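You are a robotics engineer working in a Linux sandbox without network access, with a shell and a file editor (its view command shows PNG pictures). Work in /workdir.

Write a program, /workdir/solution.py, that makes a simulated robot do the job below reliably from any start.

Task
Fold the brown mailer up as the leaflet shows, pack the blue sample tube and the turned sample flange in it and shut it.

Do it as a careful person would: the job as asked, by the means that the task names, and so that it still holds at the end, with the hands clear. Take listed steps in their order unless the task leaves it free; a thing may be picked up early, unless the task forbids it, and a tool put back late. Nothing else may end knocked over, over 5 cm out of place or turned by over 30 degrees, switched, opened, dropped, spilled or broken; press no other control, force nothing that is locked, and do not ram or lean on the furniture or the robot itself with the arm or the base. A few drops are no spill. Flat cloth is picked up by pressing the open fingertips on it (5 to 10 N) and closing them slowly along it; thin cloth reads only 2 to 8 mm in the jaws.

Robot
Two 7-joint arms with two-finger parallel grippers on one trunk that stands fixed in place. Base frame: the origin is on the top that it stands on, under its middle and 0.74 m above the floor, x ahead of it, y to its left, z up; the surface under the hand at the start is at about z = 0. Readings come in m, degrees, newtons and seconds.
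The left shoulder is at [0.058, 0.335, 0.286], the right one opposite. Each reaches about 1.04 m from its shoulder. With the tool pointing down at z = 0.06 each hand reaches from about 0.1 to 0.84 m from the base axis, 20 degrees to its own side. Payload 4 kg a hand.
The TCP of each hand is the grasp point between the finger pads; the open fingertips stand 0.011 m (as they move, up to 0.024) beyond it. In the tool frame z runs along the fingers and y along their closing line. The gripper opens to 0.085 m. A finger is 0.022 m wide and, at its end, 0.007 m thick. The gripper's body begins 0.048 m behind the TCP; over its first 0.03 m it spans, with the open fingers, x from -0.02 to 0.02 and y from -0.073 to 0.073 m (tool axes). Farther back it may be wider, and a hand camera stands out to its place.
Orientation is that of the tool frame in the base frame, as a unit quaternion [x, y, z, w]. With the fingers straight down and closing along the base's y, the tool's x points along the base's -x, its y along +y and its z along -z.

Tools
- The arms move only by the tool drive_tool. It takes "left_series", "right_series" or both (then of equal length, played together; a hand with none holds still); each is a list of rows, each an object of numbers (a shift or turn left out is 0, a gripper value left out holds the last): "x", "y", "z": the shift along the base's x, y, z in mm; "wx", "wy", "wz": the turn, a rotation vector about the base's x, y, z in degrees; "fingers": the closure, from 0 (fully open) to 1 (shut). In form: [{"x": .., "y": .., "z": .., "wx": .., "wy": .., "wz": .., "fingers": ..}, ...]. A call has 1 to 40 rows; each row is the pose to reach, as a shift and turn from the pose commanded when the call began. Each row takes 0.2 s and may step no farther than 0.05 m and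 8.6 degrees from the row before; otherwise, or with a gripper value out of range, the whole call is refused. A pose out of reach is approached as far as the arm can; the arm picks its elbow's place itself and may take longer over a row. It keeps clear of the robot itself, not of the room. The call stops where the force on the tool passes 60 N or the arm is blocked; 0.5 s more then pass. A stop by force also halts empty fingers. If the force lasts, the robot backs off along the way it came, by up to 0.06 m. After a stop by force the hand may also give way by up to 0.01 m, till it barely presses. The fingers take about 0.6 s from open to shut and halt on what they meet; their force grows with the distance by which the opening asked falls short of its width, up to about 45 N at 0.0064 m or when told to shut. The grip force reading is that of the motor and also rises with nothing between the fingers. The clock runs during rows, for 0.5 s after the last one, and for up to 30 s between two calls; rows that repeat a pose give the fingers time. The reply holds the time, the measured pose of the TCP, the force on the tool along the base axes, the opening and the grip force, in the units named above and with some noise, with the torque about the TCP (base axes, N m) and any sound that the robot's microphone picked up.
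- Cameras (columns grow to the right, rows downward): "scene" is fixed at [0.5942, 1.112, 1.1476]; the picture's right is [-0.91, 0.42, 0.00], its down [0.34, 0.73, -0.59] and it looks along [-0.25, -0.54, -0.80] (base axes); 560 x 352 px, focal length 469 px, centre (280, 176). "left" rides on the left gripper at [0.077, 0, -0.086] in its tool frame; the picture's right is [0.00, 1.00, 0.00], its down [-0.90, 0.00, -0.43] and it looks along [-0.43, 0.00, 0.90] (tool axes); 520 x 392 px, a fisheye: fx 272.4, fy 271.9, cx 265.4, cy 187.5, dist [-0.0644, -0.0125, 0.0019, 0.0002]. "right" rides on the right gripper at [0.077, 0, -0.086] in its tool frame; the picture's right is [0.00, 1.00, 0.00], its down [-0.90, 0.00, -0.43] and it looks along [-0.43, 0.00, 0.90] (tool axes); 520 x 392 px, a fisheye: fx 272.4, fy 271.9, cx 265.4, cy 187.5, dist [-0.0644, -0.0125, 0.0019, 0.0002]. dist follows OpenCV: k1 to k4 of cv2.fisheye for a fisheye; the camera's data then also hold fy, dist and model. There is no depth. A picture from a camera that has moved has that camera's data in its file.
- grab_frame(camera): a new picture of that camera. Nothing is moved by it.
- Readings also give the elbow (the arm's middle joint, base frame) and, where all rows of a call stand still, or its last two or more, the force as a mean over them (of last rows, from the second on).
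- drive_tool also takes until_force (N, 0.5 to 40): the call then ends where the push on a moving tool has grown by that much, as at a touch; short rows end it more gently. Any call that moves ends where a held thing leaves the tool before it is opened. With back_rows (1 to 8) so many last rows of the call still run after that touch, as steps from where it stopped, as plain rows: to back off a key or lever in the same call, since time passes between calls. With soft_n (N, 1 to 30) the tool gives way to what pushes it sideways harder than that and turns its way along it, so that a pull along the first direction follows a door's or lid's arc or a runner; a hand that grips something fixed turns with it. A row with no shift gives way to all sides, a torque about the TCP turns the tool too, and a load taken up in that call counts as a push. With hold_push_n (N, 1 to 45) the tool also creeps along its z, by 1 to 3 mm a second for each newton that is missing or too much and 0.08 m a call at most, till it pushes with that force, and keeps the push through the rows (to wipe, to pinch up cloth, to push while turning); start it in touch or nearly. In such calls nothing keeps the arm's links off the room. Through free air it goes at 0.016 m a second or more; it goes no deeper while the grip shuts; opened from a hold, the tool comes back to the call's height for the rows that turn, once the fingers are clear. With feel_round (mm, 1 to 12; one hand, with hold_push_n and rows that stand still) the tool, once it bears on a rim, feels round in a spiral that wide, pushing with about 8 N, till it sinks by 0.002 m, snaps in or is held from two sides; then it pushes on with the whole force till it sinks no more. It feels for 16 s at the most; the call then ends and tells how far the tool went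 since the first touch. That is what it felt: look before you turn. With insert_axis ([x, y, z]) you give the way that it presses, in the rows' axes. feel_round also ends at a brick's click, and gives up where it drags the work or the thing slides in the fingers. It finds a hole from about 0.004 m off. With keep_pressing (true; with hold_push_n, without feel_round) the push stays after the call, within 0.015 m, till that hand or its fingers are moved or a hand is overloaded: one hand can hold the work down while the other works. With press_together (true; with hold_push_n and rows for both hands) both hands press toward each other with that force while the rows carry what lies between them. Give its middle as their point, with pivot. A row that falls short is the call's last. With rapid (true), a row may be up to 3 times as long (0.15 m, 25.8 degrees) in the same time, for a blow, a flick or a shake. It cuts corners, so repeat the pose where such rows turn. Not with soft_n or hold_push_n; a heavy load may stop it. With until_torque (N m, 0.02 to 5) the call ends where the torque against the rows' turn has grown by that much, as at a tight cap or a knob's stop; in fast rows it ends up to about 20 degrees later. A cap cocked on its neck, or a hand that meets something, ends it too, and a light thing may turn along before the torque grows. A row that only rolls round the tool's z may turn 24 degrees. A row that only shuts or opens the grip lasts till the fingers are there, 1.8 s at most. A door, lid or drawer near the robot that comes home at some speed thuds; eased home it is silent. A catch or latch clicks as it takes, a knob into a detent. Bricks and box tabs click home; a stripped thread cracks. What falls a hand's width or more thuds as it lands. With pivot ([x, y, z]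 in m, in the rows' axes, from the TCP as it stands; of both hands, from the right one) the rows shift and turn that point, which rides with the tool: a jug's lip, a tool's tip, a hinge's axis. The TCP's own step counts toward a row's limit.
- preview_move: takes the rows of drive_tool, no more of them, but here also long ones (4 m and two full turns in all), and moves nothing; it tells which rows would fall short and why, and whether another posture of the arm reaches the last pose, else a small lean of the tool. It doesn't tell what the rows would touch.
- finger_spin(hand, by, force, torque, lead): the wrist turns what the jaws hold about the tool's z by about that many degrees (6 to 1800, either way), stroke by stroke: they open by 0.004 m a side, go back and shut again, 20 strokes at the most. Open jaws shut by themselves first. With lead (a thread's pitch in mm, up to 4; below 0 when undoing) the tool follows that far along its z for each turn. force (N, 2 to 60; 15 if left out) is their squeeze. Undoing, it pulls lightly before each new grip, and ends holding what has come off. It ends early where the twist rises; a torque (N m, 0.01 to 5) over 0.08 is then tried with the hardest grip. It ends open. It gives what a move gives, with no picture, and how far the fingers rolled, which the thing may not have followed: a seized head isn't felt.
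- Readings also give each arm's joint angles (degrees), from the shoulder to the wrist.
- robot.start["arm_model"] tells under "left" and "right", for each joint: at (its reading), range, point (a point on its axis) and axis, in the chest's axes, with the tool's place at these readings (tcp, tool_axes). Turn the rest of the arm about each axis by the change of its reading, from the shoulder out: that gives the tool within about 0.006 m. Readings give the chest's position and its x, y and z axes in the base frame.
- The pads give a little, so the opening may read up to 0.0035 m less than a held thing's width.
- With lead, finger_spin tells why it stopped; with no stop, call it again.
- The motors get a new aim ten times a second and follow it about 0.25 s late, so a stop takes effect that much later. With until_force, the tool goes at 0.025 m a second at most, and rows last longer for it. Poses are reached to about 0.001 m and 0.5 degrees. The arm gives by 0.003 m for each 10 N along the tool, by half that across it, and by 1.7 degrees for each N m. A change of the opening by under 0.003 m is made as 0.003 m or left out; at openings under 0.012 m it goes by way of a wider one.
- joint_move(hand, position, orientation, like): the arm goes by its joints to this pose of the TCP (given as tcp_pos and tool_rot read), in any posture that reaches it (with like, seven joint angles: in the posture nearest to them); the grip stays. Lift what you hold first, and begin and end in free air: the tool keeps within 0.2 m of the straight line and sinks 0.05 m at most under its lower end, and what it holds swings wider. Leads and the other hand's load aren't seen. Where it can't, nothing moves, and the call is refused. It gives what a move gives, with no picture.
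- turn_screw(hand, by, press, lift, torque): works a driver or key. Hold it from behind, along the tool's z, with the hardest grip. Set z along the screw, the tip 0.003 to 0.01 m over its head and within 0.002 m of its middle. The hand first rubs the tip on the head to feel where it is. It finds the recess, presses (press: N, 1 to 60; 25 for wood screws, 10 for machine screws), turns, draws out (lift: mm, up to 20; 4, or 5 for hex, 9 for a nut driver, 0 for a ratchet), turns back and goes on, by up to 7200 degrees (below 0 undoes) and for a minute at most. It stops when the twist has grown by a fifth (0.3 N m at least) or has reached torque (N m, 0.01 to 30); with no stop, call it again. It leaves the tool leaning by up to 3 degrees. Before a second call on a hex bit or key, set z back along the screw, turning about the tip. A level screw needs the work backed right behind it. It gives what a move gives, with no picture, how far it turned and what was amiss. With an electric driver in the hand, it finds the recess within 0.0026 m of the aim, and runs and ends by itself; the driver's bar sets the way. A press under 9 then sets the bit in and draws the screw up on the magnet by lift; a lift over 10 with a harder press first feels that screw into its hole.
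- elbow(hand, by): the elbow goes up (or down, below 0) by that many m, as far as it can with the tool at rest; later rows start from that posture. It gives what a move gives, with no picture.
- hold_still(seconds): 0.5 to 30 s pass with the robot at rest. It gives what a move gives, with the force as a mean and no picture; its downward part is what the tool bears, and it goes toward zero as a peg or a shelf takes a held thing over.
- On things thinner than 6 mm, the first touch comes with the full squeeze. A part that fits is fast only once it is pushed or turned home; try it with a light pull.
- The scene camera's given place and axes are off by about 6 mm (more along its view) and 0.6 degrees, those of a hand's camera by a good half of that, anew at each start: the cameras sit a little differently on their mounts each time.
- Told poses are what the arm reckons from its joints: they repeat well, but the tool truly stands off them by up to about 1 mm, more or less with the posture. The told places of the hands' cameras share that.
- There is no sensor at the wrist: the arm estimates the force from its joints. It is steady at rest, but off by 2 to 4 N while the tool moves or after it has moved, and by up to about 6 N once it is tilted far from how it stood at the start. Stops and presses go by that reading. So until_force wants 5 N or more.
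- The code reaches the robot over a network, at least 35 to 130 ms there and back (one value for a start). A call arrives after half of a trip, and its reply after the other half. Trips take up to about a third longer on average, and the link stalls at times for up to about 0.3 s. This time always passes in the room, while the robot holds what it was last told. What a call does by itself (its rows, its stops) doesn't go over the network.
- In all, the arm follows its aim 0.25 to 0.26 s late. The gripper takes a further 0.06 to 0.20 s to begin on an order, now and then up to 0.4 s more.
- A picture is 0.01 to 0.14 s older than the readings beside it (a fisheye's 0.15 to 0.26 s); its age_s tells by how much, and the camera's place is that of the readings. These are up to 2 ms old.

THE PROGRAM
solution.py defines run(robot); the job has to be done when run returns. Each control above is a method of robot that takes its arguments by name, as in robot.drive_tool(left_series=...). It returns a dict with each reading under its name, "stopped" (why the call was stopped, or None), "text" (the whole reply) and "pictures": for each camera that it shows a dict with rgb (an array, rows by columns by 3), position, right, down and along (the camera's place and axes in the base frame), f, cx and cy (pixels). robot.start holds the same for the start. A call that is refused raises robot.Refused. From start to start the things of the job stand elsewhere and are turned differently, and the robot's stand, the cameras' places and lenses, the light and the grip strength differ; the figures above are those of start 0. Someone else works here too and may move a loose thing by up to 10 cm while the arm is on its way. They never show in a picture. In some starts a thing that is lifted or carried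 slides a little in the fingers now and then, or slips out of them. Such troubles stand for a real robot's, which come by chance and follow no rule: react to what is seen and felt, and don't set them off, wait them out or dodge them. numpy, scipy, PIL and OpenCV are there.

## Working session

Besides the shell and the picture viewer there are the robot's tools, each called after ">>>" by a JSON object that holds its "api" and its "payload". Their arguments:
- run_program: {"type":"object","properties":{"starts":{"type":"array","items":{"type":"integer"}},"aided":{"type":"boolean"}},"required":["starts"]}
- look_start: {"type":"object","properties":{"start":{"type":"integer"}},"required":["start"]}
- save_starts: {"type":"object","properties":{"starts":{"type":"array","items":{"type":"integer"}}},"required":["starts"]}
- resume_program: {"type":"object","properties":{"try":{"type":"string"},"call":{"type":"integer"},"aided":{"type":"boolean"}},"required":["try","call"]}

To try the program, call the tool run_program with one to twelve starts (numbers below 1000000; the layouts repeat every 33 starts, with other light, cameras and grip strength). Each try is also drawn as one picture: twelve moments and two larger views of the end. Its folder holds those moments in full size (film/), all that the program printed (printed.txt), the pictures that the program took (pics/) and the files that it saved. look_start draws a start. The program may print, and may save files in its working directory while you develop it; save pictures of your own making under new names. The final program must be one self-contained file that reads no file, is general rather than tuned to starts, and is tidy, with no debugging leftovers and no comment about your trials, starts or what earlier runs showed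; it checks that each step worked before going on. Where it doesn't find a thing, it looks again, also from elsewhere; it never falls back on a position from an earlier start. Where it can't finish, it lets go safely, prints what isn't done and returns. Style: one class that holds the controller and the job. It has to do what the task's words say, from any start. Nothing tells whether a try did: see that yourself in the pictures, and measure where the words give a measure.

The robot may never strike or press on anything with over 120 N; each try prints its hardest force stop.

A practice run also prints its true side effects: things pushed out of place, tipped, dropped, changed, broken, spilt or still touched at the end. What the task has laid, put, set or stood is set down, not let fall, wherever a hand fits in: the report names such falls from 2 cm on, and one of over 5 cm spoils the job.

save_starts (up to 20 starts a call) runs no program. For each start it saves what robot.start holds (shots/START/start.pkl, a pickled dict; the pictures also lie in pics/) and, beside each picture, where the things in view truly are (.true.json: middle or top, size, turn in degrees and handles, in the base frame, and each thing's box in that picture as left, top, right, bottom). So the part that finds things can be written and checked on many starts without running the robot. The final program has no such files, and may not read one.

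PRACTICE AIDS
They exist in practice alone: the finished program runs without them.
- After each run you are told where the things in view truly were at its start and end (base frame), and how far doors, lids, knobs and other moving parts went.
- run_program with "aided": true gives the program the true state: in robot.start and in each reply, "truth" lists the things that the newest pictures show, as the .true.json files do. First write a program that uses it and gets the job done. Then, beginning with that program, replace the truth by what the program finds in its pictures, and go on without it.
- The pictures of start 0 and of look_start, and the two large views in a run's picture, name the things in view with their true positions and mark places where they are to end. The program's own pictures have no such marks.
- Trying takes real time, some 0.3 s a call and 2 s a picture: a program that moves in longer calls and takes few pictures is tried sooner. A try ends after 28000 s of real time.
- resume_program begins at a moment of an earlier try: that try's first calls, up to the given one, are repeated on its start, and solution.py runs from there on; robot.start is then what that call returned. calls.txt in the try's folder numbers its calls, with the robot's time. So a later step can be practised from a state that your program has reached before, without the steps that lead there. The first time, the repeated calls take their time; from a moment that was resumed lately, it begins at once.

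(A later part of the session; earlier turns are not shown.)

```bash
cd /workdir && cat src/a_head.py
```

```text
"""Fold a roll-end mailer from its flat blank, pack a tube and a flange in it and shut it.

World lengths are in metres. Everything about the mailer is in millimetres in its own frame:
the origin is on the table under the middle of its floor, x runs along the front wall and
y points to the lid. Angles are in degrees unless they are joint angles.
"""
import re
from collections import namedtuple
from functools import cache, partial

import cv2
import numpy as np
from scipy import linalg, ndimage, optimize, sparse
from scipy.sparse.csgraph import dijkstra
from scipy.spatial import cKDTree
from scipy.spatial.transform import Rotation

HANDS = ("left", "right")
OTHER = {"left": "right", "right": "left"}
JOINT_SIGNS = {"left": np.array([-1, 1, 1, 1, 1, 1, 1]), "right": np.array([1, 1, -1, 1, -1, 1, -1])}
UP = np.array([0.0, 0.0, 1.0])
GAZE = np.array([0.0, -0.26, 0.966])  # middle of what the fingers leave free of a picture, in the camera's axes
OPEN = 85.0  # widest gap of the fingers, mm
CARD = 3.0  # thickness of the card, mm
ITEM_SIZES = {"tube": (0.045, 0.013), "flange": (0.0, 0.027)}  # half length of the core, and radius round it
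ITEM_WIDTHS = {"tube": 19.0, "flange": 52.0}  # mm
SPARE = 22.0  # how much wider than a thing the fingers open to take it, mm
LIMB_BALLS = 7  # how many of the spheres that cover an arm lie on the forearm and the upper arm
GRID, GRID_STEP = (25, 45, 36), 0.03  # mailer poses that the planner weighs: depth, length, turn
TABLE_CELLS = np.moveaxis(np.mgrid[-50:51, -80:81, 0:1][..., 0], 0, -1) / 100  # a map of the table, in its frame
REGRIP = 25.0  # cost of one more grip or push, in seconds
ITEM_COST = 50.0  # cost of putting a thing aside
GUARD = 15.0  # force at which a hand stops that goes down round something, N
FOLDED = {"front": 90, "back": 90, "lid": 90, "tuck": 90, **{
    name + mark: 90 for name in ("front ear", "back ear", "outer", "top", "inner", "wing") for mark in "+-"}}
LOCKED = {side: {"front": 88, "back": 88, **{name + mark: 90 for name in ("front ear", "back ear", "outer", "top", "inner")}}
          for side, mark in ((1, "+"), (-1, "-"))}

# A fingertip pose in the mailer's frame. pace is in mm per row, then is what follows on arrival.
Key = namedtuple("Key", "tip rot gap pace then give", defaults=(0.0, 20.0, None, None))
# One two-handed fold: alternative lists of keys for the working hand, the mailer's shapes on the
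# way, where the other hand may hold it and how hard, the least angles that creases must keep,
# the force with which the hold pushes sideways against the stroke, and how many tabs click home.
Fold = namedtuple("Fold", "name strokes shapes holds force least brace tabs", defaults=((0, 0), 0))
# Over the grid of poses: a fold's slack and the slack for moving the mailer before it; the
# footprints of the fold and of the mailer before it.
Stage = namedtuple("Stage", "slack free busy covered")
# A move of the flat blank: a hand, its key and the direction in which it pushes an edge (None if it
# rubs on top); the poses of the blank on the way, and those with which the key goes.
Push = namedtuple("Push", "hand key inward way track")
Policy = namedtuple("Policy", "here moved onward")
Fit = namedtuple("Fit", "pose shape share doubt doubts")


class Failed(Exception):
    """A step did not work."""


def mirrored(points):
    return [(-x, y) for x, y in reversed(points)]


def blank_panels():
    """name: (parent, point on the crease, crease axis, outline on the flat blank)."""
    notch = [(10 * np.cos(a), -121.5 + 10 * np.sin(a)) for a in np.linspace(np.pi, 0, 5)]
    tuck = [(86.5, 236.4), (86.5, 271), (85, 278), (81.5, 284.5), (74.5, 290), (65, 292.5)]
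    panels = {
        "floor": (None, (0, 0), (1, 0), [(-103.2, -59), (103.2, -59), (103.2, 59), (-103.2, 59)]),
        "front": ("floor", (0, -59), (-1, 0),
                  [(-100, -59), (-100, -121.5)] + notch + [(100, -121.5), (100, -59)]),
        "back": ("floor", (0, 59), (1, 0), [(-100, 59), (100, 59), (100, 122), (-100, 122)]),
        "lid": ("back", (0, 122), (1, 0), [(-92, 122), (92, 122), (92, 236.4), (-92, 236.4)]),
        "tuck": ("lid", (0, 236.4), (1, 0), tuck + mirrored(tuck)),
    }
    ear = [(100, 61.7), (150.5, 61.7), (154.5, 65.5), (154.5, 103), (129.5, 117.3), (100, 119)]
    tab = [(233, 19), (235, 20), (235, 41), (233, 42), (233, 53), (173.1, 55.2)]
    inner = [(x, -y) for x, y in reversed(tab)] + tab
    wing = [(92, 124), (100, 125.5), (109.5, 129.7), (118, 136), (128.5, 147), (137, 158), (145.3, 172),
            (145.3, 210.5), (92, 229.5)]
    for side, mark in ((1, "+"), (-1, "-")):
        for name, parent, crease, outline in (
                ("front ear", "front", 100, [(x, -y) for x, y in reversed(ear)]),
                ("back ear", "back", 100, ear),
                ("outer", "floor", 103.2, [(103.2, -59), (166.3, -59), (166.3, 59), (103.2, 59)]),
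                ("top", "outer" + mark, 166.3, [(166.3, -55.2), (173.1, -55.2), (173.1, 55.2), (166.3, 55.2)]),
                ("inner", "top" + mark, 173.1, inner),
                ("wing", "lid", 92, wing)):
            panels[name + mark] = (parent, (side * crease, 0), (0, -side),
                                   outline if side > 0 else mirrored(outline))
    return {name: (parent, np.array([*point, CARD / 2]), np.array([*axis, 0.0]), np.array(outline, float))
            for name, (parent, point, axis, outline) in panels.items()}


PANELS = blank_panels()


def unit(vector):
    vector = np.asarray(vector, float)
    return vector / np.linalg.norm(vector, axis=-1, keepdims=True)


def turn(axis, degrees):
    return Rotation.from_rotvec(np.asarray(axis, float) * np.radians(degrees)).as_matrix()


def spin(angle, first=0, second=1):
    """Rotation matrices that turn one coordinate axis toward another by angles in radians."""
    angle = np.asarray(angle, float)
    rot = np.zeros(angle.shape + (3, 3)) + np.eye(3)
    rot[..., first, first] = rot[..., second, second] = np.cos(angle)
    rot[..., second, first] = np.sin(angle)
    rot[..., first, second] = -np.sin(angle)
    return rot


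def wrap(angle):
    return (angle + np.pi) % (2 * np.pi) - np.pi


def heading(degrees):
    return np.array([np.cos(np.radians(degrees)), np.sin(np.radians(degrees))])


def attitude(camera, lean=(0, 0)):
    """Tool axes with the fingers down, the camera to one side and the wrist leaning toward x and y."""
    along = -unit([*np.tan(np.radians(lean)), 1.0])
    side = np.array([*camera, 0.0])
    side = unit(side - along * (side @ along))
    return np.column_stack([side, np.cross(along, side), along])


def tip_reach(gap):
    """How far the fingertips stand beyond the TCP at a gap, both in mm."""
    return np.sqrt(57.5 ** 2 - (np.asarray(gap) / 2 - 5.7) ** 2) - 33.0


def panel_frames(shape):
    """Rotation and shift that take each panel from the flat blank to a shape (crease angles by name)."""
    frames = {None: (np.eye(3), np.zeros(3))}
    for name, (parent, point, axis, _) in PANELS.items():
        rot, shift = frames[parent]
        bend = turn(axis, shape.get(name, 0.0))
        frames[name] = (rot @ bend, shift + rot @ (point - bend @ point))
    return frames


def rim_points(outline, spacing):
    """Evenly spaced points round an outline, and its outward normals there."""
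    points, normals = [], []
    for start, end in zip(outline, np.roll(outline, -1, axis=0)):
        count = max(1, round(np.linalg.norm(end - start) / spacing))
        points.append(start + np.outer((np.arange(count) + 0.5) / count, end - start))
        normals.append(np.tile(unit([end[1] - start[1], start[0] - end[0]]), (count, 1)))
    return np.vstack(points), np.vstack(normals)


RIMS = {name: np.array([np.pad(rim_points(panel[3], 5)[0], ((0, 0), (0, 1)), constant_values=height) for height in (0, CARD)])
        for name, panel in PANELS.items()}  # points round each panel on its two faces
RIM_ENDS = np.cumsum([rim.shape[1] for rim in RIMS.values()])
RIM_NEXT, RIM_LAST = (np.concatenate([np.roll(part, shift) for part in np.split(np.arange(RIM_ENDS[-1]), RIM_ENDS[:-1])])
                      for shift in (-1, 1))
RIM_NORMALS = np.vstack([rim_points(panel[3], 5)[1] for panel in PANELS.values()])
RIM_SMOOTH = (RIM_NORMALS[RIM_NEXT] * RIM_NORMALS[RIM_LAST]).sum(-1) > 0.8


@cache
def panel_points(name, spacing, filled):
    """Points on the rim of a panel of the flat blank and, if filled, all over it."""
    outline = PANELS[name][3]
    flat = np.vstack([outline, rim_points(outline, spacing)[0]])
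    if filled:
        low, high = outline.min(0), outline.max(0)
        grid = np.mgrid[low[0]:high[0]:spacing, low[1]:high[1]:spacing].reshape(2, -1).T
        contour = outline.astype(np.float32)
        flat = np.vstack([flat] + [p for p in grid if cv2.pointPolygonTest(contour, tuple(p), False) > 0])
    return np.column_stack([flat, np.full(len(flat), CARD / 2)])


def card_points(shape, spacing, filled=True):
    """Points on the mailer in a shape, in its own frame, in metres."""
    frames = panel_frames(shape)
    cloud = np.vstack([panel_points(name, spacing, filled) @ frames[name][0].T + frames[name][1] for name in PANELS])
    return cloud[np.unique(np.round(cloud / (0.6 * spacing)), axis=0, return_index=True)[1]] / 1000


def hand_balls(gap):
    """Spheres that cover a hand: centres in the tool frame and radii, in metres."""
    tip = float(tip_reach(gap))
    balls = [(0, side * y, z, r) for side in (1, -1) for y, z, r in (
        (gap / 2 + 4, tip - 10, 11), (gap / 2 + 7, tip - 29, 14), (gap / 2 + 14, tip - 49, 19),
        (42 + gap / 8, -62, 21))]
    balls += [(0, 0, -80, 36), (0, 0, -115, 42), (0, 0, -160, 44), (0, 0, -210, 45), (0, 0, -260, 46),
              (0, 0, -309, 56), (76, 0, -102, 27), (52, 24, -176, 28), (52, -24, -176, 28)]
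    balls = np.array(balls) / 1000
    return balls[:, :3], balls[:, 3]


def placed(pose, points):
    """Points of a thing's own frame in the world, for one pose (x, y, yaw) or many."""
    pose = np.asarray(pose, float)
    return points @ np.swapaxes(spin(pose[..., 2]), -1, -2) + (pose * [1, 1, 0])[..., None, :]


def local(pose, points):
    """World points in the frame of a thing at a pose (x, y, yaw)."""
    return (points - np.array([pose[0], pose[1], 0.0])) @ spin(pose[2])


def tool_pose(pose, key):
    """TCP position and tool axes in the world for a key, with the mailer at one pose or many."""
    tcp = (np.asarray(key.tip, float) - key.rot[:, 2] * tip_reach(key.gap)) / 1000
    return placed(pose, tcp[None])[..., 0, :], spin(np.asarray(pose)[..., 2]) @ key.rot


def ball_gap(first, first_radii, second, second_radii):
    """Least distance between two sets of spheres."""
    square = ((first ** 2).sum(-1)[..., :, None] + (second ** 2).sum(-1)[..., None, :]
              - 2 * first @ np.swapaxes(second, -1, -2))
    return (np.sqrt(np.maximum(square, 0)) - first_radii[:, None] - second_radii).min((-1, -2))


def duration(turns):
    """Roughly the seconds that an arm needs for turns of its six joints."""
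    return (np.abs(turns) * [2.2, 2.2, 2.2, 1.7, 1.7, 1.7]).max(-1)


def composed(pose, step):
    """Poses after steps that are given in the frames of those poses."""
    cos, sin = np.cos(pose[..., 2]), np.sin(pose[..., 2])
    return pose + np.stack([cos * step[..., 0] - sin * step[..., 1], sin * step[..., 0] + cos * step[..., 1],
                            step[..., 2] + 0 * cos], axis=-1)


def apart(first, second):
    """Roughly how far the mailer's parts are moved from one pose to another."""
    return np.linalg.norm(np.r_[first[:2] - second[:2], 0.15 * wrap(first[2] - second[2])])


def between(first, second, spacing=0.012):
    """Poses of the mailer on the straight way from one pose to another."""
    step = np.r_[second[:2] - first[:2], wrap(second[2] - first[2])]
    return first + np.outer(np.linspace(0, 1, 2 + int(np.linalg.norm(step * [1, 1, 0.25]) / spacing)), step)


def key_balls(key):
    """The spheres of a hand at a key, in the mailer's frame."""
    position, rot = tool_pose(np.zeros(3), key)
    centres, radii = hand_balls(key.gap)
    return position + centres @ rot.T, radii


def raised(key, height):
    """The key lifted so that the lowest corner of the fingertips is at a height over it."""
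    return key._replace(tip=np.asarray(key.tip) + (height + 11 * abs(key.rot[2, 0])) * UP)


def withdrawn(key, distance):
    """The key drawn back along the fingers."""
    return key._replace(tip=np.asarray(key.tip) - distance * key.rot[:, 2], pace=20.0, then=None)


def told_place(picture):
    """Position and axes (right, down, along) of a picture's camera."""
    return np.array(picture["position"], float), np.column_stack([picture[axis] for axis in ("right", "down", "along")])


def project(picture, points):
    """Pixel positions of world points in a picture."""
    x, y, z = np.moveaxis((points - picture["position"]) @ picture["axes"], -1, 0)
    radius = np.hypot(x, y) + 1e-9
    angle = np.minimum(np.arctan2(radius, z), 1.4)
    if picture.get("model") == "fisheye":
        spread = angle * np.polyval([*picture["dist"][::-1], 1], angle ** 2)
    else:
        spread = np.tan(angle)
    return np.stack([picture["cx"] + picture["f"] * spread * x / radius,
                     picture["cy"] + picture.get("fy", picture["f"]) * spread * y / radius], axis=-1)


def rays(picture, stride):
    """Directions, in the camera's axes, of the middles of square blocks of pixels."""
    rows, columns = np.indices(np.array(picture["rgb"].shape[:2]) // stride) * stride + (stride - 1) / 2
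    x, y = (columns - picture["cx"]) / picture["f"], (rows - picture["cy"]) / picture.get("fy", picture["f"])
    if picture.get("model") != "fisheye":
        return unit(np.dstack([x, y, np.ones_like(x)]))
    spread, angles = np.hypot(x, y) + 1e-9, np.linspace(0, 1.45, 60)
    angle = np.interp(spread, angles * np.polyval([*picture["dist"][::-1], 1], angles ** 2), angles)
    return np.dstack([np.sin(angle) * x / spread, np.sin(angle) * y / spread, np.cos(angle)])


def hidden(origin, directions, centres, radii):
    """Which rays from an origin meet any of some spheres that do not hold the origin."""
    offsets = centres - origin[..., None, :]
    square = (offsets ** 2).sum(-1) - radii ** 2
    return (directions @ np.swapaxes(offsets, -1, -2) > np.sqrt(np.where(square > 0, square, np.inf))[..., None, :]).any(-1)


def sampled(image, pixels):
    """Values of an image between its pixels, zero outside it."""
    return ndimage.map_coordinates(image, np.moveaxis(pixels[..., ::-1], -1, 0), order=1)


def lattice(spans, steps):
    """All combinations of evenly spaced numbers, each from minus to plus its span."""
    axes = [np.arange(-int(span / step), int(span / step) + 1) * step for span, step in zip(spans, steps)]
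    return np.stack(np.meshgrid(*axes, indexing="ij"), axis=-1).reshape(-1, len(axes))


def box_rim(half_x, half_y, height, spacing):
    """Points round a level rectangle."""
    flat = rim_points(np.array([(-1, -1), (1, -1), (1, 1), (-1, 1)]) * [half_x, half_y], spacing)[0]
    return np.column_stack([flat, np.full(len(flat), height)])


def circle(radius, height, count=24):
    return np.array([(*(radius * heading(angle)), height) for angle in np.arange(count) * 360 / count])
```

```bash
cd /workdir && cat src/b_arm.py
```

```text
class MailerJob:
    """The controller of the two arms and the job that they do."""

    def __init__(self, robot):
        self.robot = robot
        self.reading = robot.start
        self.random = np.random.default_rng(0)
        self.aim = {hand: self.measured(hand) for hand in HANDS}
        self.gap = {hand: OPEN for hand in HANDS}
        self.shoulder, self.links, self.eye = {}, {}, {}
        for hand in HANDS:
            model = robot.start["arm_model"][hand]
            points = np.array(model["point"] + [model["tcp"]]) + robot.start["chest position"]
            self.shoulder[hand] = np.array([points[0, 0], points[0, 1], points[1, 2]])
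            self.links[hand] = np.linalg.norm(np.diff(points[1::2], axis=0), axis=1)
            (position, rot), (place, axes) = self.aim[hand], told_place(robot.start["pictures"][hand])
            self.eye[hand] = ((place - position) @ rot, rot.T @ axes)  # the hand's camera in the tool frame
        self.table = None  # pose of the table top
        self.leaflet = None  # pose of the leaflet's stand
        self.clutter = np.ones(TABLE_CELLS.shape[:2])  # over the table: distance from things that are not of the job
        self.items = {}  # poses of the things to pack that still lie on the table
        self.pose = None  # pose of the mailer
        self.shape = dict.fromkeys(FOLDED, 0.0)  # its crease angles
        self.other_shapes = []  # less likely ones, till it is measured again
        self.holder = None  # the hand that holds the mailer
        self.load = None  # the hand that carries a thing, and the thing's spheres in its tool frame
        self.clicks = 0  # how many clicks have been heard in the present step
        self.item_cost = ITEM_COST
        self.shunned = []  # poses of the mailer at which the present fold has failed
        self.alarm = None  # the pose that the last glance doubted
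        self.undone = []  # the steps that are still open
        self.hold_lists = {}
        self.casts = {}  # each camera's tint of the grey mat
        # How each camera sits off its told place (mm, degrees) and how far it blurs edges outward (pixels).
        self.mounts = {camera: np.zeros(7) for camera in (*HANDS, "scene")}
        self.mount_spread = np.diag(np.outer([1, 1, 1.8], [3.5] * 3 + [0.35] * 4).ravel() ** 2)

    # ---- Arm model: the elbow stays above the line from shoulder to wrist.

    def measured(self, hand):
        return (np.array(self.reading[hand + "_tcp_pos"], float),
                Rotation.from_quat(self.reading[hand + "_tool_rot"]).as_matrix())

    def joints(self, hand, position, rot):
        """Six joint angles that reach tool poses, and the slack left to reach and joint limits."""
        upper, fore, tool = self.links[hand]
        wrist = position - tool * rot[..., 2] - self.shoulder[hand]
        distance = np.linalg.norm(wrist, axis=-1)
        pan = np.arctan2(wrist[..., 1], wrist[..., 0])
        bend = np.arccos(np.clip((distance ** 2 - upper ** 2 - fore ** 2) / (2 * upper * fore), -1, 1))
        lift = (np.arccos(wrist[..., 2] / distance)
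                - np.arctan2(fore * np.sin(bend), upper + fore * np.cos(bend)))
        rest = np.swapaxes(spin(pan) @ spin(lift + bend, 2, 0), -1, -2) @ (rot * [-1, -1, 1])
        angles = np.stack([pan, lift, bend, np.arctan2(rest[..., 1, 2], rest[..., 0, 2]),
                           np.arccos(np.clip(rest[..., 2, 2], -1, 1)),
                           np.arctan2(rest[..., 2, 1], -rest[..., 2, 0])], axis=-1)
        return angles, np.minimum(self.joint_slack(hand, angles), np.minimum(distance - 0.25, 0.722 - distance))

    def all_joints(self, hand):
        """The seven joint angles of an arm as they read. The third, which the model leaves at zero, swings the elbow."""
        return np.radians(self.reading[hand + "_joint angles"]) * JOINT_SIGNS[hand]

    def posture(self, hand):
        """The six joint angles of the model for where a hand is."""
        angles, roll = self.joints(hand, *self.aim[hand])[0], self.all_joints(hand)[6]
        return np.r_[angles[:5], roll + wrap(angles[5] - roll)]

    def swings(self, hand, positions, rots):
        """Seven joint angles and the elbow at each pose of a way that the robot follows with the least joint motion."""
        (upper, fore, tool), angles, postures, elbows = self.links[hand], self.all_joints(hand), [], []
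        for position, goal in zip(positions, rots * [-1, -1, 1]):
            for _ in range(2):
                rot, points, axes = np.eye(3), [self.shoulder[hand]], []
                for index, length in enumerate((0, 0, upper, 0, fore, 0, tool)):
                    axes.append(rot[:, 2 - index % 2])
                    rot = rot @ (spin(angles[index], 2, 0) if index % 2 else spin(angles[index]))
                    points.append(points[-1] + length * rot[:, 2])
                jacobian = np.hstack([np.cross(axes, points[-1] - points[:-1]), axes]).T
                miss = np.r_[position - points[-1], Rotation.from_matrix(goal @ rot.T).as_rotvec()]
                angles = angles + np.linalg.lstsq(jacobian, miss, rcond=1e-3)[0]
            postures.append(angles)
            elbows.append(points[3])
        return np.array(postures), np.array(elbows)

    def joint_slack(self, hand, angles):
        """Distance from the joints' limits; the wrist also keeps in front of the mast and off the shoulder's axis."""
        least, most = (-112, 150) if hand == "left" else (-150, 112)
        low, high = np.radians([[least, -40, 10, -140, 14, -170], [most, 100, 146, 140, 113, 170]])
        radius = np.sin(np.cumsum(angles[..., 1:3], axis=-1)) @ self.links[hand][:2]
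        return np.minimum((np.minimum(angles - low, high - angles) * [0.3, 0.3, 1.0, 0.3, 0.3, 0.2]).min(-1),
                          radius - 0.2)

    def forward(self, hand, angles):
        """TCP position, tool axes and elbow for six joint angles."""
        upper, fore, tool = self.links[hand]
        pan, lift, bend, twist, flex, roll = np.moveaxis(angles, -1, 0)
        elbow = self.shoulder[hand] + upper * (spin(pan) @ spin(lift, 2, 0))[..., 2]
        forearm = spin(pan) @ spin(lift + bend, 2, 0)
        rot = forearm @ spin(twist) @ spin(flex, 2, 0) @ spin(roll) * [-1, -1, 1]
        return elbow + fore * forearm[..., 2] + tool * rot[..., 2], rot, elbow

    def arm_balls(self, hand, position, rot, elbow, gap):
        """Spheres that cover the hand, the forearm and the upper arm."""
        centres, radii = hand_balls(gap)
        wrist = position - self.links[hand][2] * rot[..., 2]
        limbs = [wrist + (elbow - wrist) * share for share in (0.25, 0.5, 0.75, 1.0)]
        limbs += [elbow + (self.shoulder[hand] - elbow) * share for share in (0.2, 0.4, 0.6)]
        return (np.concatenate([position[..., None, :] + centres @ np.swapaxes(rot, -1, -2),
                                np.stack(limbs, axis=-2)], axis=-2),
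                np.r_[radii, 0.05, 0.05, 0.055, 0.07, 0.055, 0.055, 0.055])

    def present_balls(self, hand):
        return self.arm_balls(hand, *self.measured(hand), np.array(self.reading[hand + "_elbow"]), self.gap[hand])

    # ---- Room model

    def room_distance(self, points):
        """Distance of points from the leaflet, the window and rail behind the table, and small things."""
        along, depth, height = np.moveaxis(local(self.leaflet, points), -1, 0)
        profile = np.maximum(np.maximum(0.453 * height - 0.891 * (depth + 0.0965), height - 0.265),
                             0.976 * (depth - 0.0965) + 0.216 * height)
        beyond = np.abs(along) - 0.21
        distance = (np.hypot(np.maximum(profile, 0), np.maximum(beyond, 0))
                    + np.minimum(np.maximum(profile, beyond), 0))
        x, y, _ = np.moveaxis(local(self.table, points), -1, 0)
        small = self.clutter[np.clip(x * 100 + 50.5, 0, 100).astype(int), np.clip(y * 100 + 80.5, 0, 160).astype(int)]
        return np.minimum.reduce([distance, 0.39 - x, np.maximum(0.33 - x, height - 0.1),
                                  np.hypot(small, np.maximum(height - 0.075, 0)) - 0.01])

    @staticmethod
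    def post_distance(points, x, y, height):
        return np.sqrt((points[..., 0] - x) ** 2 + (points[..., 1] - y) ** 2
                       + np.maximum(points[..., 2] - height, 0) ** 2)

    def trunk_distance(self, points):
        """Distance of points from the camera mast and the columns of the arms."""
        distance = np.minimum(self.post_distance(points, -0.015, 0, 1.0) - 0.04,
                              self.post_distance(points, 0.015, 0, 0.08) - 0.07)
        for x, y, z in self.shoulder.values():
            distance = np.minimum(distance, self.post_distance(points, x, y, z) - 0.06)
        return distance

    def item_distance(self, points, items=None):
        """Distance of points from the things to pack."""
        distance = np.ones(points.shape[:-1])
        for name, pose in (self.items if items is None else items).items():
            half, radius = ITEM_SIZES[name]
            x, y, z = np.moveaxis(local(pose, points), -1, 0)
            distance = np.minimum(distance, np.sqrt(np.maximum(np.abs(x) - half, 0) ** 2 + y ** 2
                                                    + np.maximum(z - 0.01, 0) ** 2) - radius)
        return distance

    def table_margin(self, points):
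        """How far points lie inside the table's edges."""
        return ([0.4, 0.7] - np.abs(local(self.table, points)[..., :2])).min(-1)

    def arm_clearance(self, balls, radii):
        """Clearance of an arm's spheres from the room and the trunk."""
        return np.minimum((self.room_distance(balls) - radii).min(-1),
                          (self.trunk_distance(balls[..., :-3, :]) - radii[:-3]).min(-1))

    def reach(self, hand, position, rot, gap):
        """Joint angles, slack and spheres of an arm at tool poses."""
        angles, slack = self.joints(hand, position, rot)
        balls, radii = self.arm_balls(hand, position, rot, self.forward(hand, angles)[2], gap)
        return angles, np.minimum(slack, self.arm_clearance(balls, radii) - 0.01), balls, radii

    # ---- Motion

    def call(self, control, **arguments):
        try:
            self.reading = getattr(self.robot, control)(**arguments)
        except self.robot.Refused as refusal:
            raise Failed(f"the robot refused a move ({refusal})") from refusal
        self.clicks += sum(line.count("click") for line in self.reading["text"].splitlines() if "heard" in line)
        return self.reading

    def drive(self, ways, **options):
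        """Lead hands through lists of (position, axes, gap, metres per row); False if stopped short."""
        rows = {hand: [] for hand in ways}
        last = {hand: (*self.aim[hand], self.gap[hand]) for hand in ways}
        for goals in zip(*ways.values()):
            turns = [Rotation.from_matrix(goal[1] @ last[hand][1].T).as_rotvec()
                     for hand, goal in zip(ways, goals)]
            count = max(max(np.linalg.norm(goal[0] - last[hand][0]) / goal[3], np.linalg.norm(rotvec) / 0.145,
                            abs(goal[2] - last[hand][2]) / (2000 * goal[3]))
                        for hand, goal, rotvec in zip(ways, goals, turns))
            count = max(1, int(np.ceil(count - 1e-6)))
            for hand, (position, rot, gap, _), rotvec in zip(ways, goals, turns):
                start, start_rot, start_gap = last[hand]
                for share in np.arange(1, count + 1) / count:
                    rows[hand].append((start + (position - start) * share,
                                       Rotation.from_rotvec(rotvec * share).as_matrix() @ start_rot,
                                       start_gap + (gap - start_gap) * share))
                last[hand] = (position, rot, gap)
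        while any(rows.values()):
            size = min(self.chunk_size(hand, rows[hand][:40]) for hand in rows)
            stop = self.call("drive_tool", **options, **{
                hand + "_series": [self.row(hand, *goal) for goal in rows[hand][:size]] for hand in rows})["stopped"]
            if stop:
                rows = {hand: rows.get(hand, [(*self.aim[hand], self.gap[hand])] * max(map(len, rows.values())))
                        for hand in {*rows, self.holder} - {None}}
                self.aim = {hand: self.measured(hand) for hand in HANDS}
                if "left the tool" not in stop or self.load is not None:
                    return False
                size = min(int(re.search(r"\d+", stop).group()), len(rows[next(iter(ways))]) - 1)
                self.gap.update({hand: rows[hand][size][2] for hand in rows})
                return self.drive({hand: [(*goal, 0.049) for goal in rows[hand][size:]] for hand in rows}, **options)
            for hand in rows:
                self.aim[hand], self.gap[hand] = rows[hand][:size][-1][:2], rows[hand][:size][-1][2]
            rows = {hand: rows[hand][size:] for hand in rows}
        return True

    def chunk_size(self, hand, rows):
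        """How many rows go in one call: they turn less than half round and do not swing the elbow astray."""
        positions, rots = np.array([row[0] for row in rows]), np.array([row[1] for row in rows])
        astray = self.astray(hand, positions, rots) & self.can_straighten(hand)
        if astray.any() and self.straighten(hand):
            astray = self.astray(hand, positions, rots)
        stop = astray | ((rots * self.aim[hand][1]).sum((1, 2)) < -0.9)
        return max(1, stop.argmax()) if stop.any() else len(rows)

    def astray(self, hand, positions, rots):
        """At which poses of a way the elbow will have swung far, or near something, or the joints to a limit."""
        angles, elbows = self.swings(hand, positions, rots)
        swing = np.linalg.norm(elbows - self.forward(hand, self.joints(hand, positions, rots)[0])[2], axis=1)
        balls, radii = self.arm_balls(hand, positions, rots, elbows, 0)
        limbs = balls[:, -LIMB_BALLS:], radii[-LIMB_BALLS:]
        room = np.minimum(self.arm_clearance(*limbs), ball_gap(*limbs, *self.present_balls(OTHER[hand])))
        limits = (angles[:, 5] < 0.12) | (np.abs(angles[:, 3:]) > np.radians([144, 170, 115, 172])).any(-1)
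        return (swing > 0.14) | (swing > 0.025) & ((room < 0.025) | limits)

    def row(self, hand, position, rot, gap):
        shift = (position - self.aim[hand][0]) * 1000
        rotvec = Rotation.from_matrix(rot @ self.aim[hand][1].T).as_rotvec(degrees=True)
        values = [*shift, *rotvec, np.clip(1 - gap / OPEN, 0, 1)]
        return dict(zip(("x", "y", "z", "wx", "wy", "wz", "fingers"), map(float, values)))

    def opening(self, hand):
        return self.reading[hand + "_opening"] * 1000

    def force(self, hand):
        return np.array(self.reading[hand + "_wrist_force"], float)

    def move(self, hand, position=None, rot=None, gap=None, pace=0.04, **options):
        goal = (self.aim[hand][0] if position is None else position, self.aim[hand][1] if rot is None else rot,
                self.gap[hand] if gap is None else gap, pace)
        return self.drive({hand: [goal]}, **options)

    def settle(self, hand):
        """In free air: take up any difference between where the hand is and where it was sent."""
        position, rot = self.aim[hand]
        for _ in range(3):
            found, found_rot = self.measured(hand)
            if np.linalg.norm(found - position) < 0.002 and np.trace(found_rot @ rot.T) > 2.9995:
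                return
            self.aim[hand] = (found, found_rot)
            self.move(hand, position, rot)
        self.aim[hand] = self.measured(hand)
        raise Failed(f"the {hand} hand does not get where it is sent")

    def can_straighten(self, hand):
        """Not while the hand bears on something, nor low down with the wrist bent the wrong way."""
        position = self.aim[hand][0]
        return (hand != self.holder and np.linalg.norm(self.measured(hand)[0] - position) < 0.004
                and (self.all_joints(hand)[5] > 0 or position[2] > 0.28))

    def straighten(self, hand):
        """Bring an elbow that has swung sideways back over the line from shoulder to wrist; False if it is left.

        Small steps keep the tool in its place.
        """
        (position, rot), present, wanted = self.aim[hand], self.all_joints(hand), self.posture(hand)
        swing = np.linalg.norm(self.forward(hand, wanted)[2] - self.reading[hand + "_elbow"])
        if not self.can_straighten(hand) or swing < 0.015 and abs(present[2]) < 0.8 and present[5] > 0:
            return False
        wanted = np.insert(wanted, 2, 0)
        steps = 1 + int(np.abs(wanted - present).max() / (0.45 if position[2] < 0.28 else 1.0)) * (present[5] > 0)
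        for angles in np.linspace(present, wanted, 1 + steps)[1:]:
            try:
                self.call("joint_move", hand=hand, position=position.tolist(),
                          orientation=Rotation.from_matrix(rot).as_quat().tolist(),
                          like=np.degrees(angles * JOINT_SIGNS[hand]).tolist())
            except Failed:
                self.call("elbow", hand=hand, by=0.3)
                break
            if self.reading["stopped"]:
                self.aim = {hand: self.measured(hand) for hand in HANDS}
                raise Failed(f"the {hand} arm met something")
        return True

    def free_space(self, hand, gap):
        """A function that gives an arm's clearance at joint angles from the work, the room, the other arm and its limits.

        Till the table has been surveyed, the hand stays above the height of what may stand on it.
        """
        card = cKDTree(placed(self.pose, card_points(self.shape, 12))) if self.pose is not None else None
        other = self.present_balls(OTHER[hand])

        def clearance(angles):
            position, rot, elbow = self.forward(hand, angles)
            balls, radii = self.arm_balls(hand, position, rot, elbow, gap)
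            if self.load is not None and self.load[0] == hand:
                balls = np.concatenate([position[:, None] + self.load[1] @ np.swapaxes(rot, -1, -2), balls], axis=1)
                radii = np.r_[self.load[2], radii]
            near = np.minimum(self.item_distance(balls), balls[..., 2])
            if card is None:
                near[:, :9] -= 0.28
            else:
                near = np.minimum(near, card.query(balls, distance_upper_bound=0.15)[0])
            return np.column_stack([(near - radii).min(-1), self.arm_clearance(balls, radii) - 0.005,
                                    ball_gap(balls, radii, *other) - 0.015, self.joint_slack(hand, angles) + 0.02])
        return clearance

    def route(self, hand, goal, clearance):
        """A list of joint angles that leads to a goal with room to spare, or None."""
        start = self.posture(hand)
        ends = np.array([start, goal])
        allowed = np.minimum(clearance(ends) - 0.002, 0.02)
        weight = np.array([0.6, 0.6, 0.5, 0.3, 0.35, 0.1])
        if allowed[1, 2] < -0.02:
            return None

        def passable(first, second):
            count = 2 + int(np.abs((second - first) * weight).sum() / 0.012)
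            angles = np.linspace(first, second, count)
            away = np.abs((angles[:, None] - ends) * weight).sum(-1)
            return (clearance(angles) >= np.minimum((allowed + 0.1 * away[..., None]).min(1), 0.02)).all()

        def lifted(angles, height):
            position, rot, _ = self.forward(hand, angles)
            return angles + wrap(self.joints(hand, position + height * UP, rot)[0] - angles)

        paths = [np.array([start, lifted(start, a), lifted(goal, b), goal])
                 for a in (0, 0.05, 0.12, 0.2, 0.3) for b in (0, 0.05, 0.12, 0.2, 0.3)]
        for path in sorted(paths, key=lambda path: duration(np.diff(path, axis=0)).sum()):
            if all(passable(a, b) for a, b in zip(path, path[1:])):
                return path
        trees = [([start], [0]), ([goal], [0])]
        for attempt in range(900):
            aim = start + (goal - start) * self.random.uniform() + self.random.normal(size=6) * [.7, .4, .4, .5, .5, .7]
            tips = {}
            for side in (attempt % 2, 1 - attempt % 2):
                nodes, parents = trees[side]
                distance = np.abs((np.array(nodes) - aim) * weight).sum(-1)
                parent = distance.argmin()
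                if not tips:
                    aim = nodes[parent] + (aim - nodes[parent]) * min(1, 0.15 / distance[parent])
                if not passable(nodes[parent], aim):
                    break
                nodes.append(aim)
                parents.append(parent)
                tips[side] = [len(nodes) - 1]
                while tips[side][-1]:
                    tips[side].append(parents[tips[side][-1]])
            if len(tips) == 2:
                nodes = [trees[0][0][i] for i in tips[0][::-1]] + [trees[1][0][i] for i in tips[1][1:]]
                path = [0]
                while path[-1] < len(nodes) - 1:
                    path.append(next(i for i in range(len(nodes) - 1, path[-1], -1)
                                     if i == path[-1] + 1 or passable(nodes[path[-1]], nodes[i])))
                return np.array(nodes)[path]
        return None

    def travel(self, hand, position, rot, gap=None, insist=True):
        """Bring a hand through free air to a pose, moving the other one aside if it is free and in the way."""
        gap = self.gap[hand] if gap is None else gap
        goal = self.joints(hand, position, rot)[0]
        path = self.route(hand, goal, self.free_space(hand, max(gap, self.gap[hand])))
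        if path is None and insist and self.holder is None:
            self.park(OTHER[hand], self.reach(hand, position, rot, gap)[2:], wide=True)
            path = self.route(hand, goal, self.free_space(hand, max(gap, self.gap[hand])))
        if path is None:
            raise Failed(f"no free way for the {hand} hand")
        way, last = [], self.aim[hand]
        angles = np.vstack([np.linspace(a, b, 2 + int(np.abs(b - a).max() / 0.01))[1:]
                            for a, b in zip(path, path[1:])])
        poses = list(zip(*self.forward(hand, angles)[:2]))
        for this, following in zip(poses, poses[1:]):
            if np.linalg.norm(following[0] - last[0]) > 0.045 or np.trace(following[1] @ last[1].T) < 2.98:
                way.append((*this, gap, 0.049))
                last = this
        way.append((position, rot, gap, 0.049))
        if not self.drive({hand: way}):
            raise Failed(f"the {hand} hand met something on its way")
        self.settle(hand)

    def travel_to_best(self, hand, positions, rots, costs, gap=None):
        """Bring a hand to the cheapest of some poses to which there is a free way."""
        gap = self.gap[hand] if gap is None else gap
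        clearance = self.free_space(hand, max(gap, self.gap[hand]))
        for index in np.argsort(costs)[:4]:
            if np.isfinite(costs[index]) and self.route(
                    hand, self.joints(hand, positions[index], rots[index])[0], clearance) is not None:
                self.travel(hand, positions[index], rots[index], gap, insist=False)
                return True
        return False

    def travel_costs(self, hand, positions, rots):
        """Seconds to each of some poses; endless where a pose is out of reach or cramped."""
        angles, slack = self.joints(hand, positions, rots)
        good = np.flatnonzero(slack > 0.02)
        good = good[self.free_space(hand, OPEN)(angles[good]).min(-1) > 0.03]
        costs = np.full(len(angles), np.inf)
        costs[good] = duration(angles[good] - self.posture(hand))
        return costs

    def park(self, hand, avoid, wide=False):
        """Take a hand up and out of the way of some spheres; if wide, far over to its own side."""
        pan, radius, height, roll = (lattice((2.4, 0.06, 0.06, 2), (0.2, 0.06, 0.06, 0.5)) + [0, 0.34, 0.33, 0]).T
        positions = self.shoulder[hand] * [1, 1, 0] + radius[:, None] * spin(pan)[..., 0] + height[:, None] * UP
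        rots = spin(pan - roll) @ attitude((1, 0))
        balls, radii = self.reach(hand, positions, rots, self.gap[hand])[2:]
        distance, nearest = cKDTree(avoid[0]).query(balls)
        room = (distance - radii - avoid[1][nearest]).min(-1)
        costs = (self.travel_costs(hand, positions, rots) + 60 * np.maximum(0.12 - room, 0)
                 + (8 if wide else 1) * np.abs(pan - (1 if hand == "left" else -1)))
        if not self.travel_to_best(hand, positions, rots, costs):
            raise Failed(f"the {hand} hand cannot get out of the way")
```

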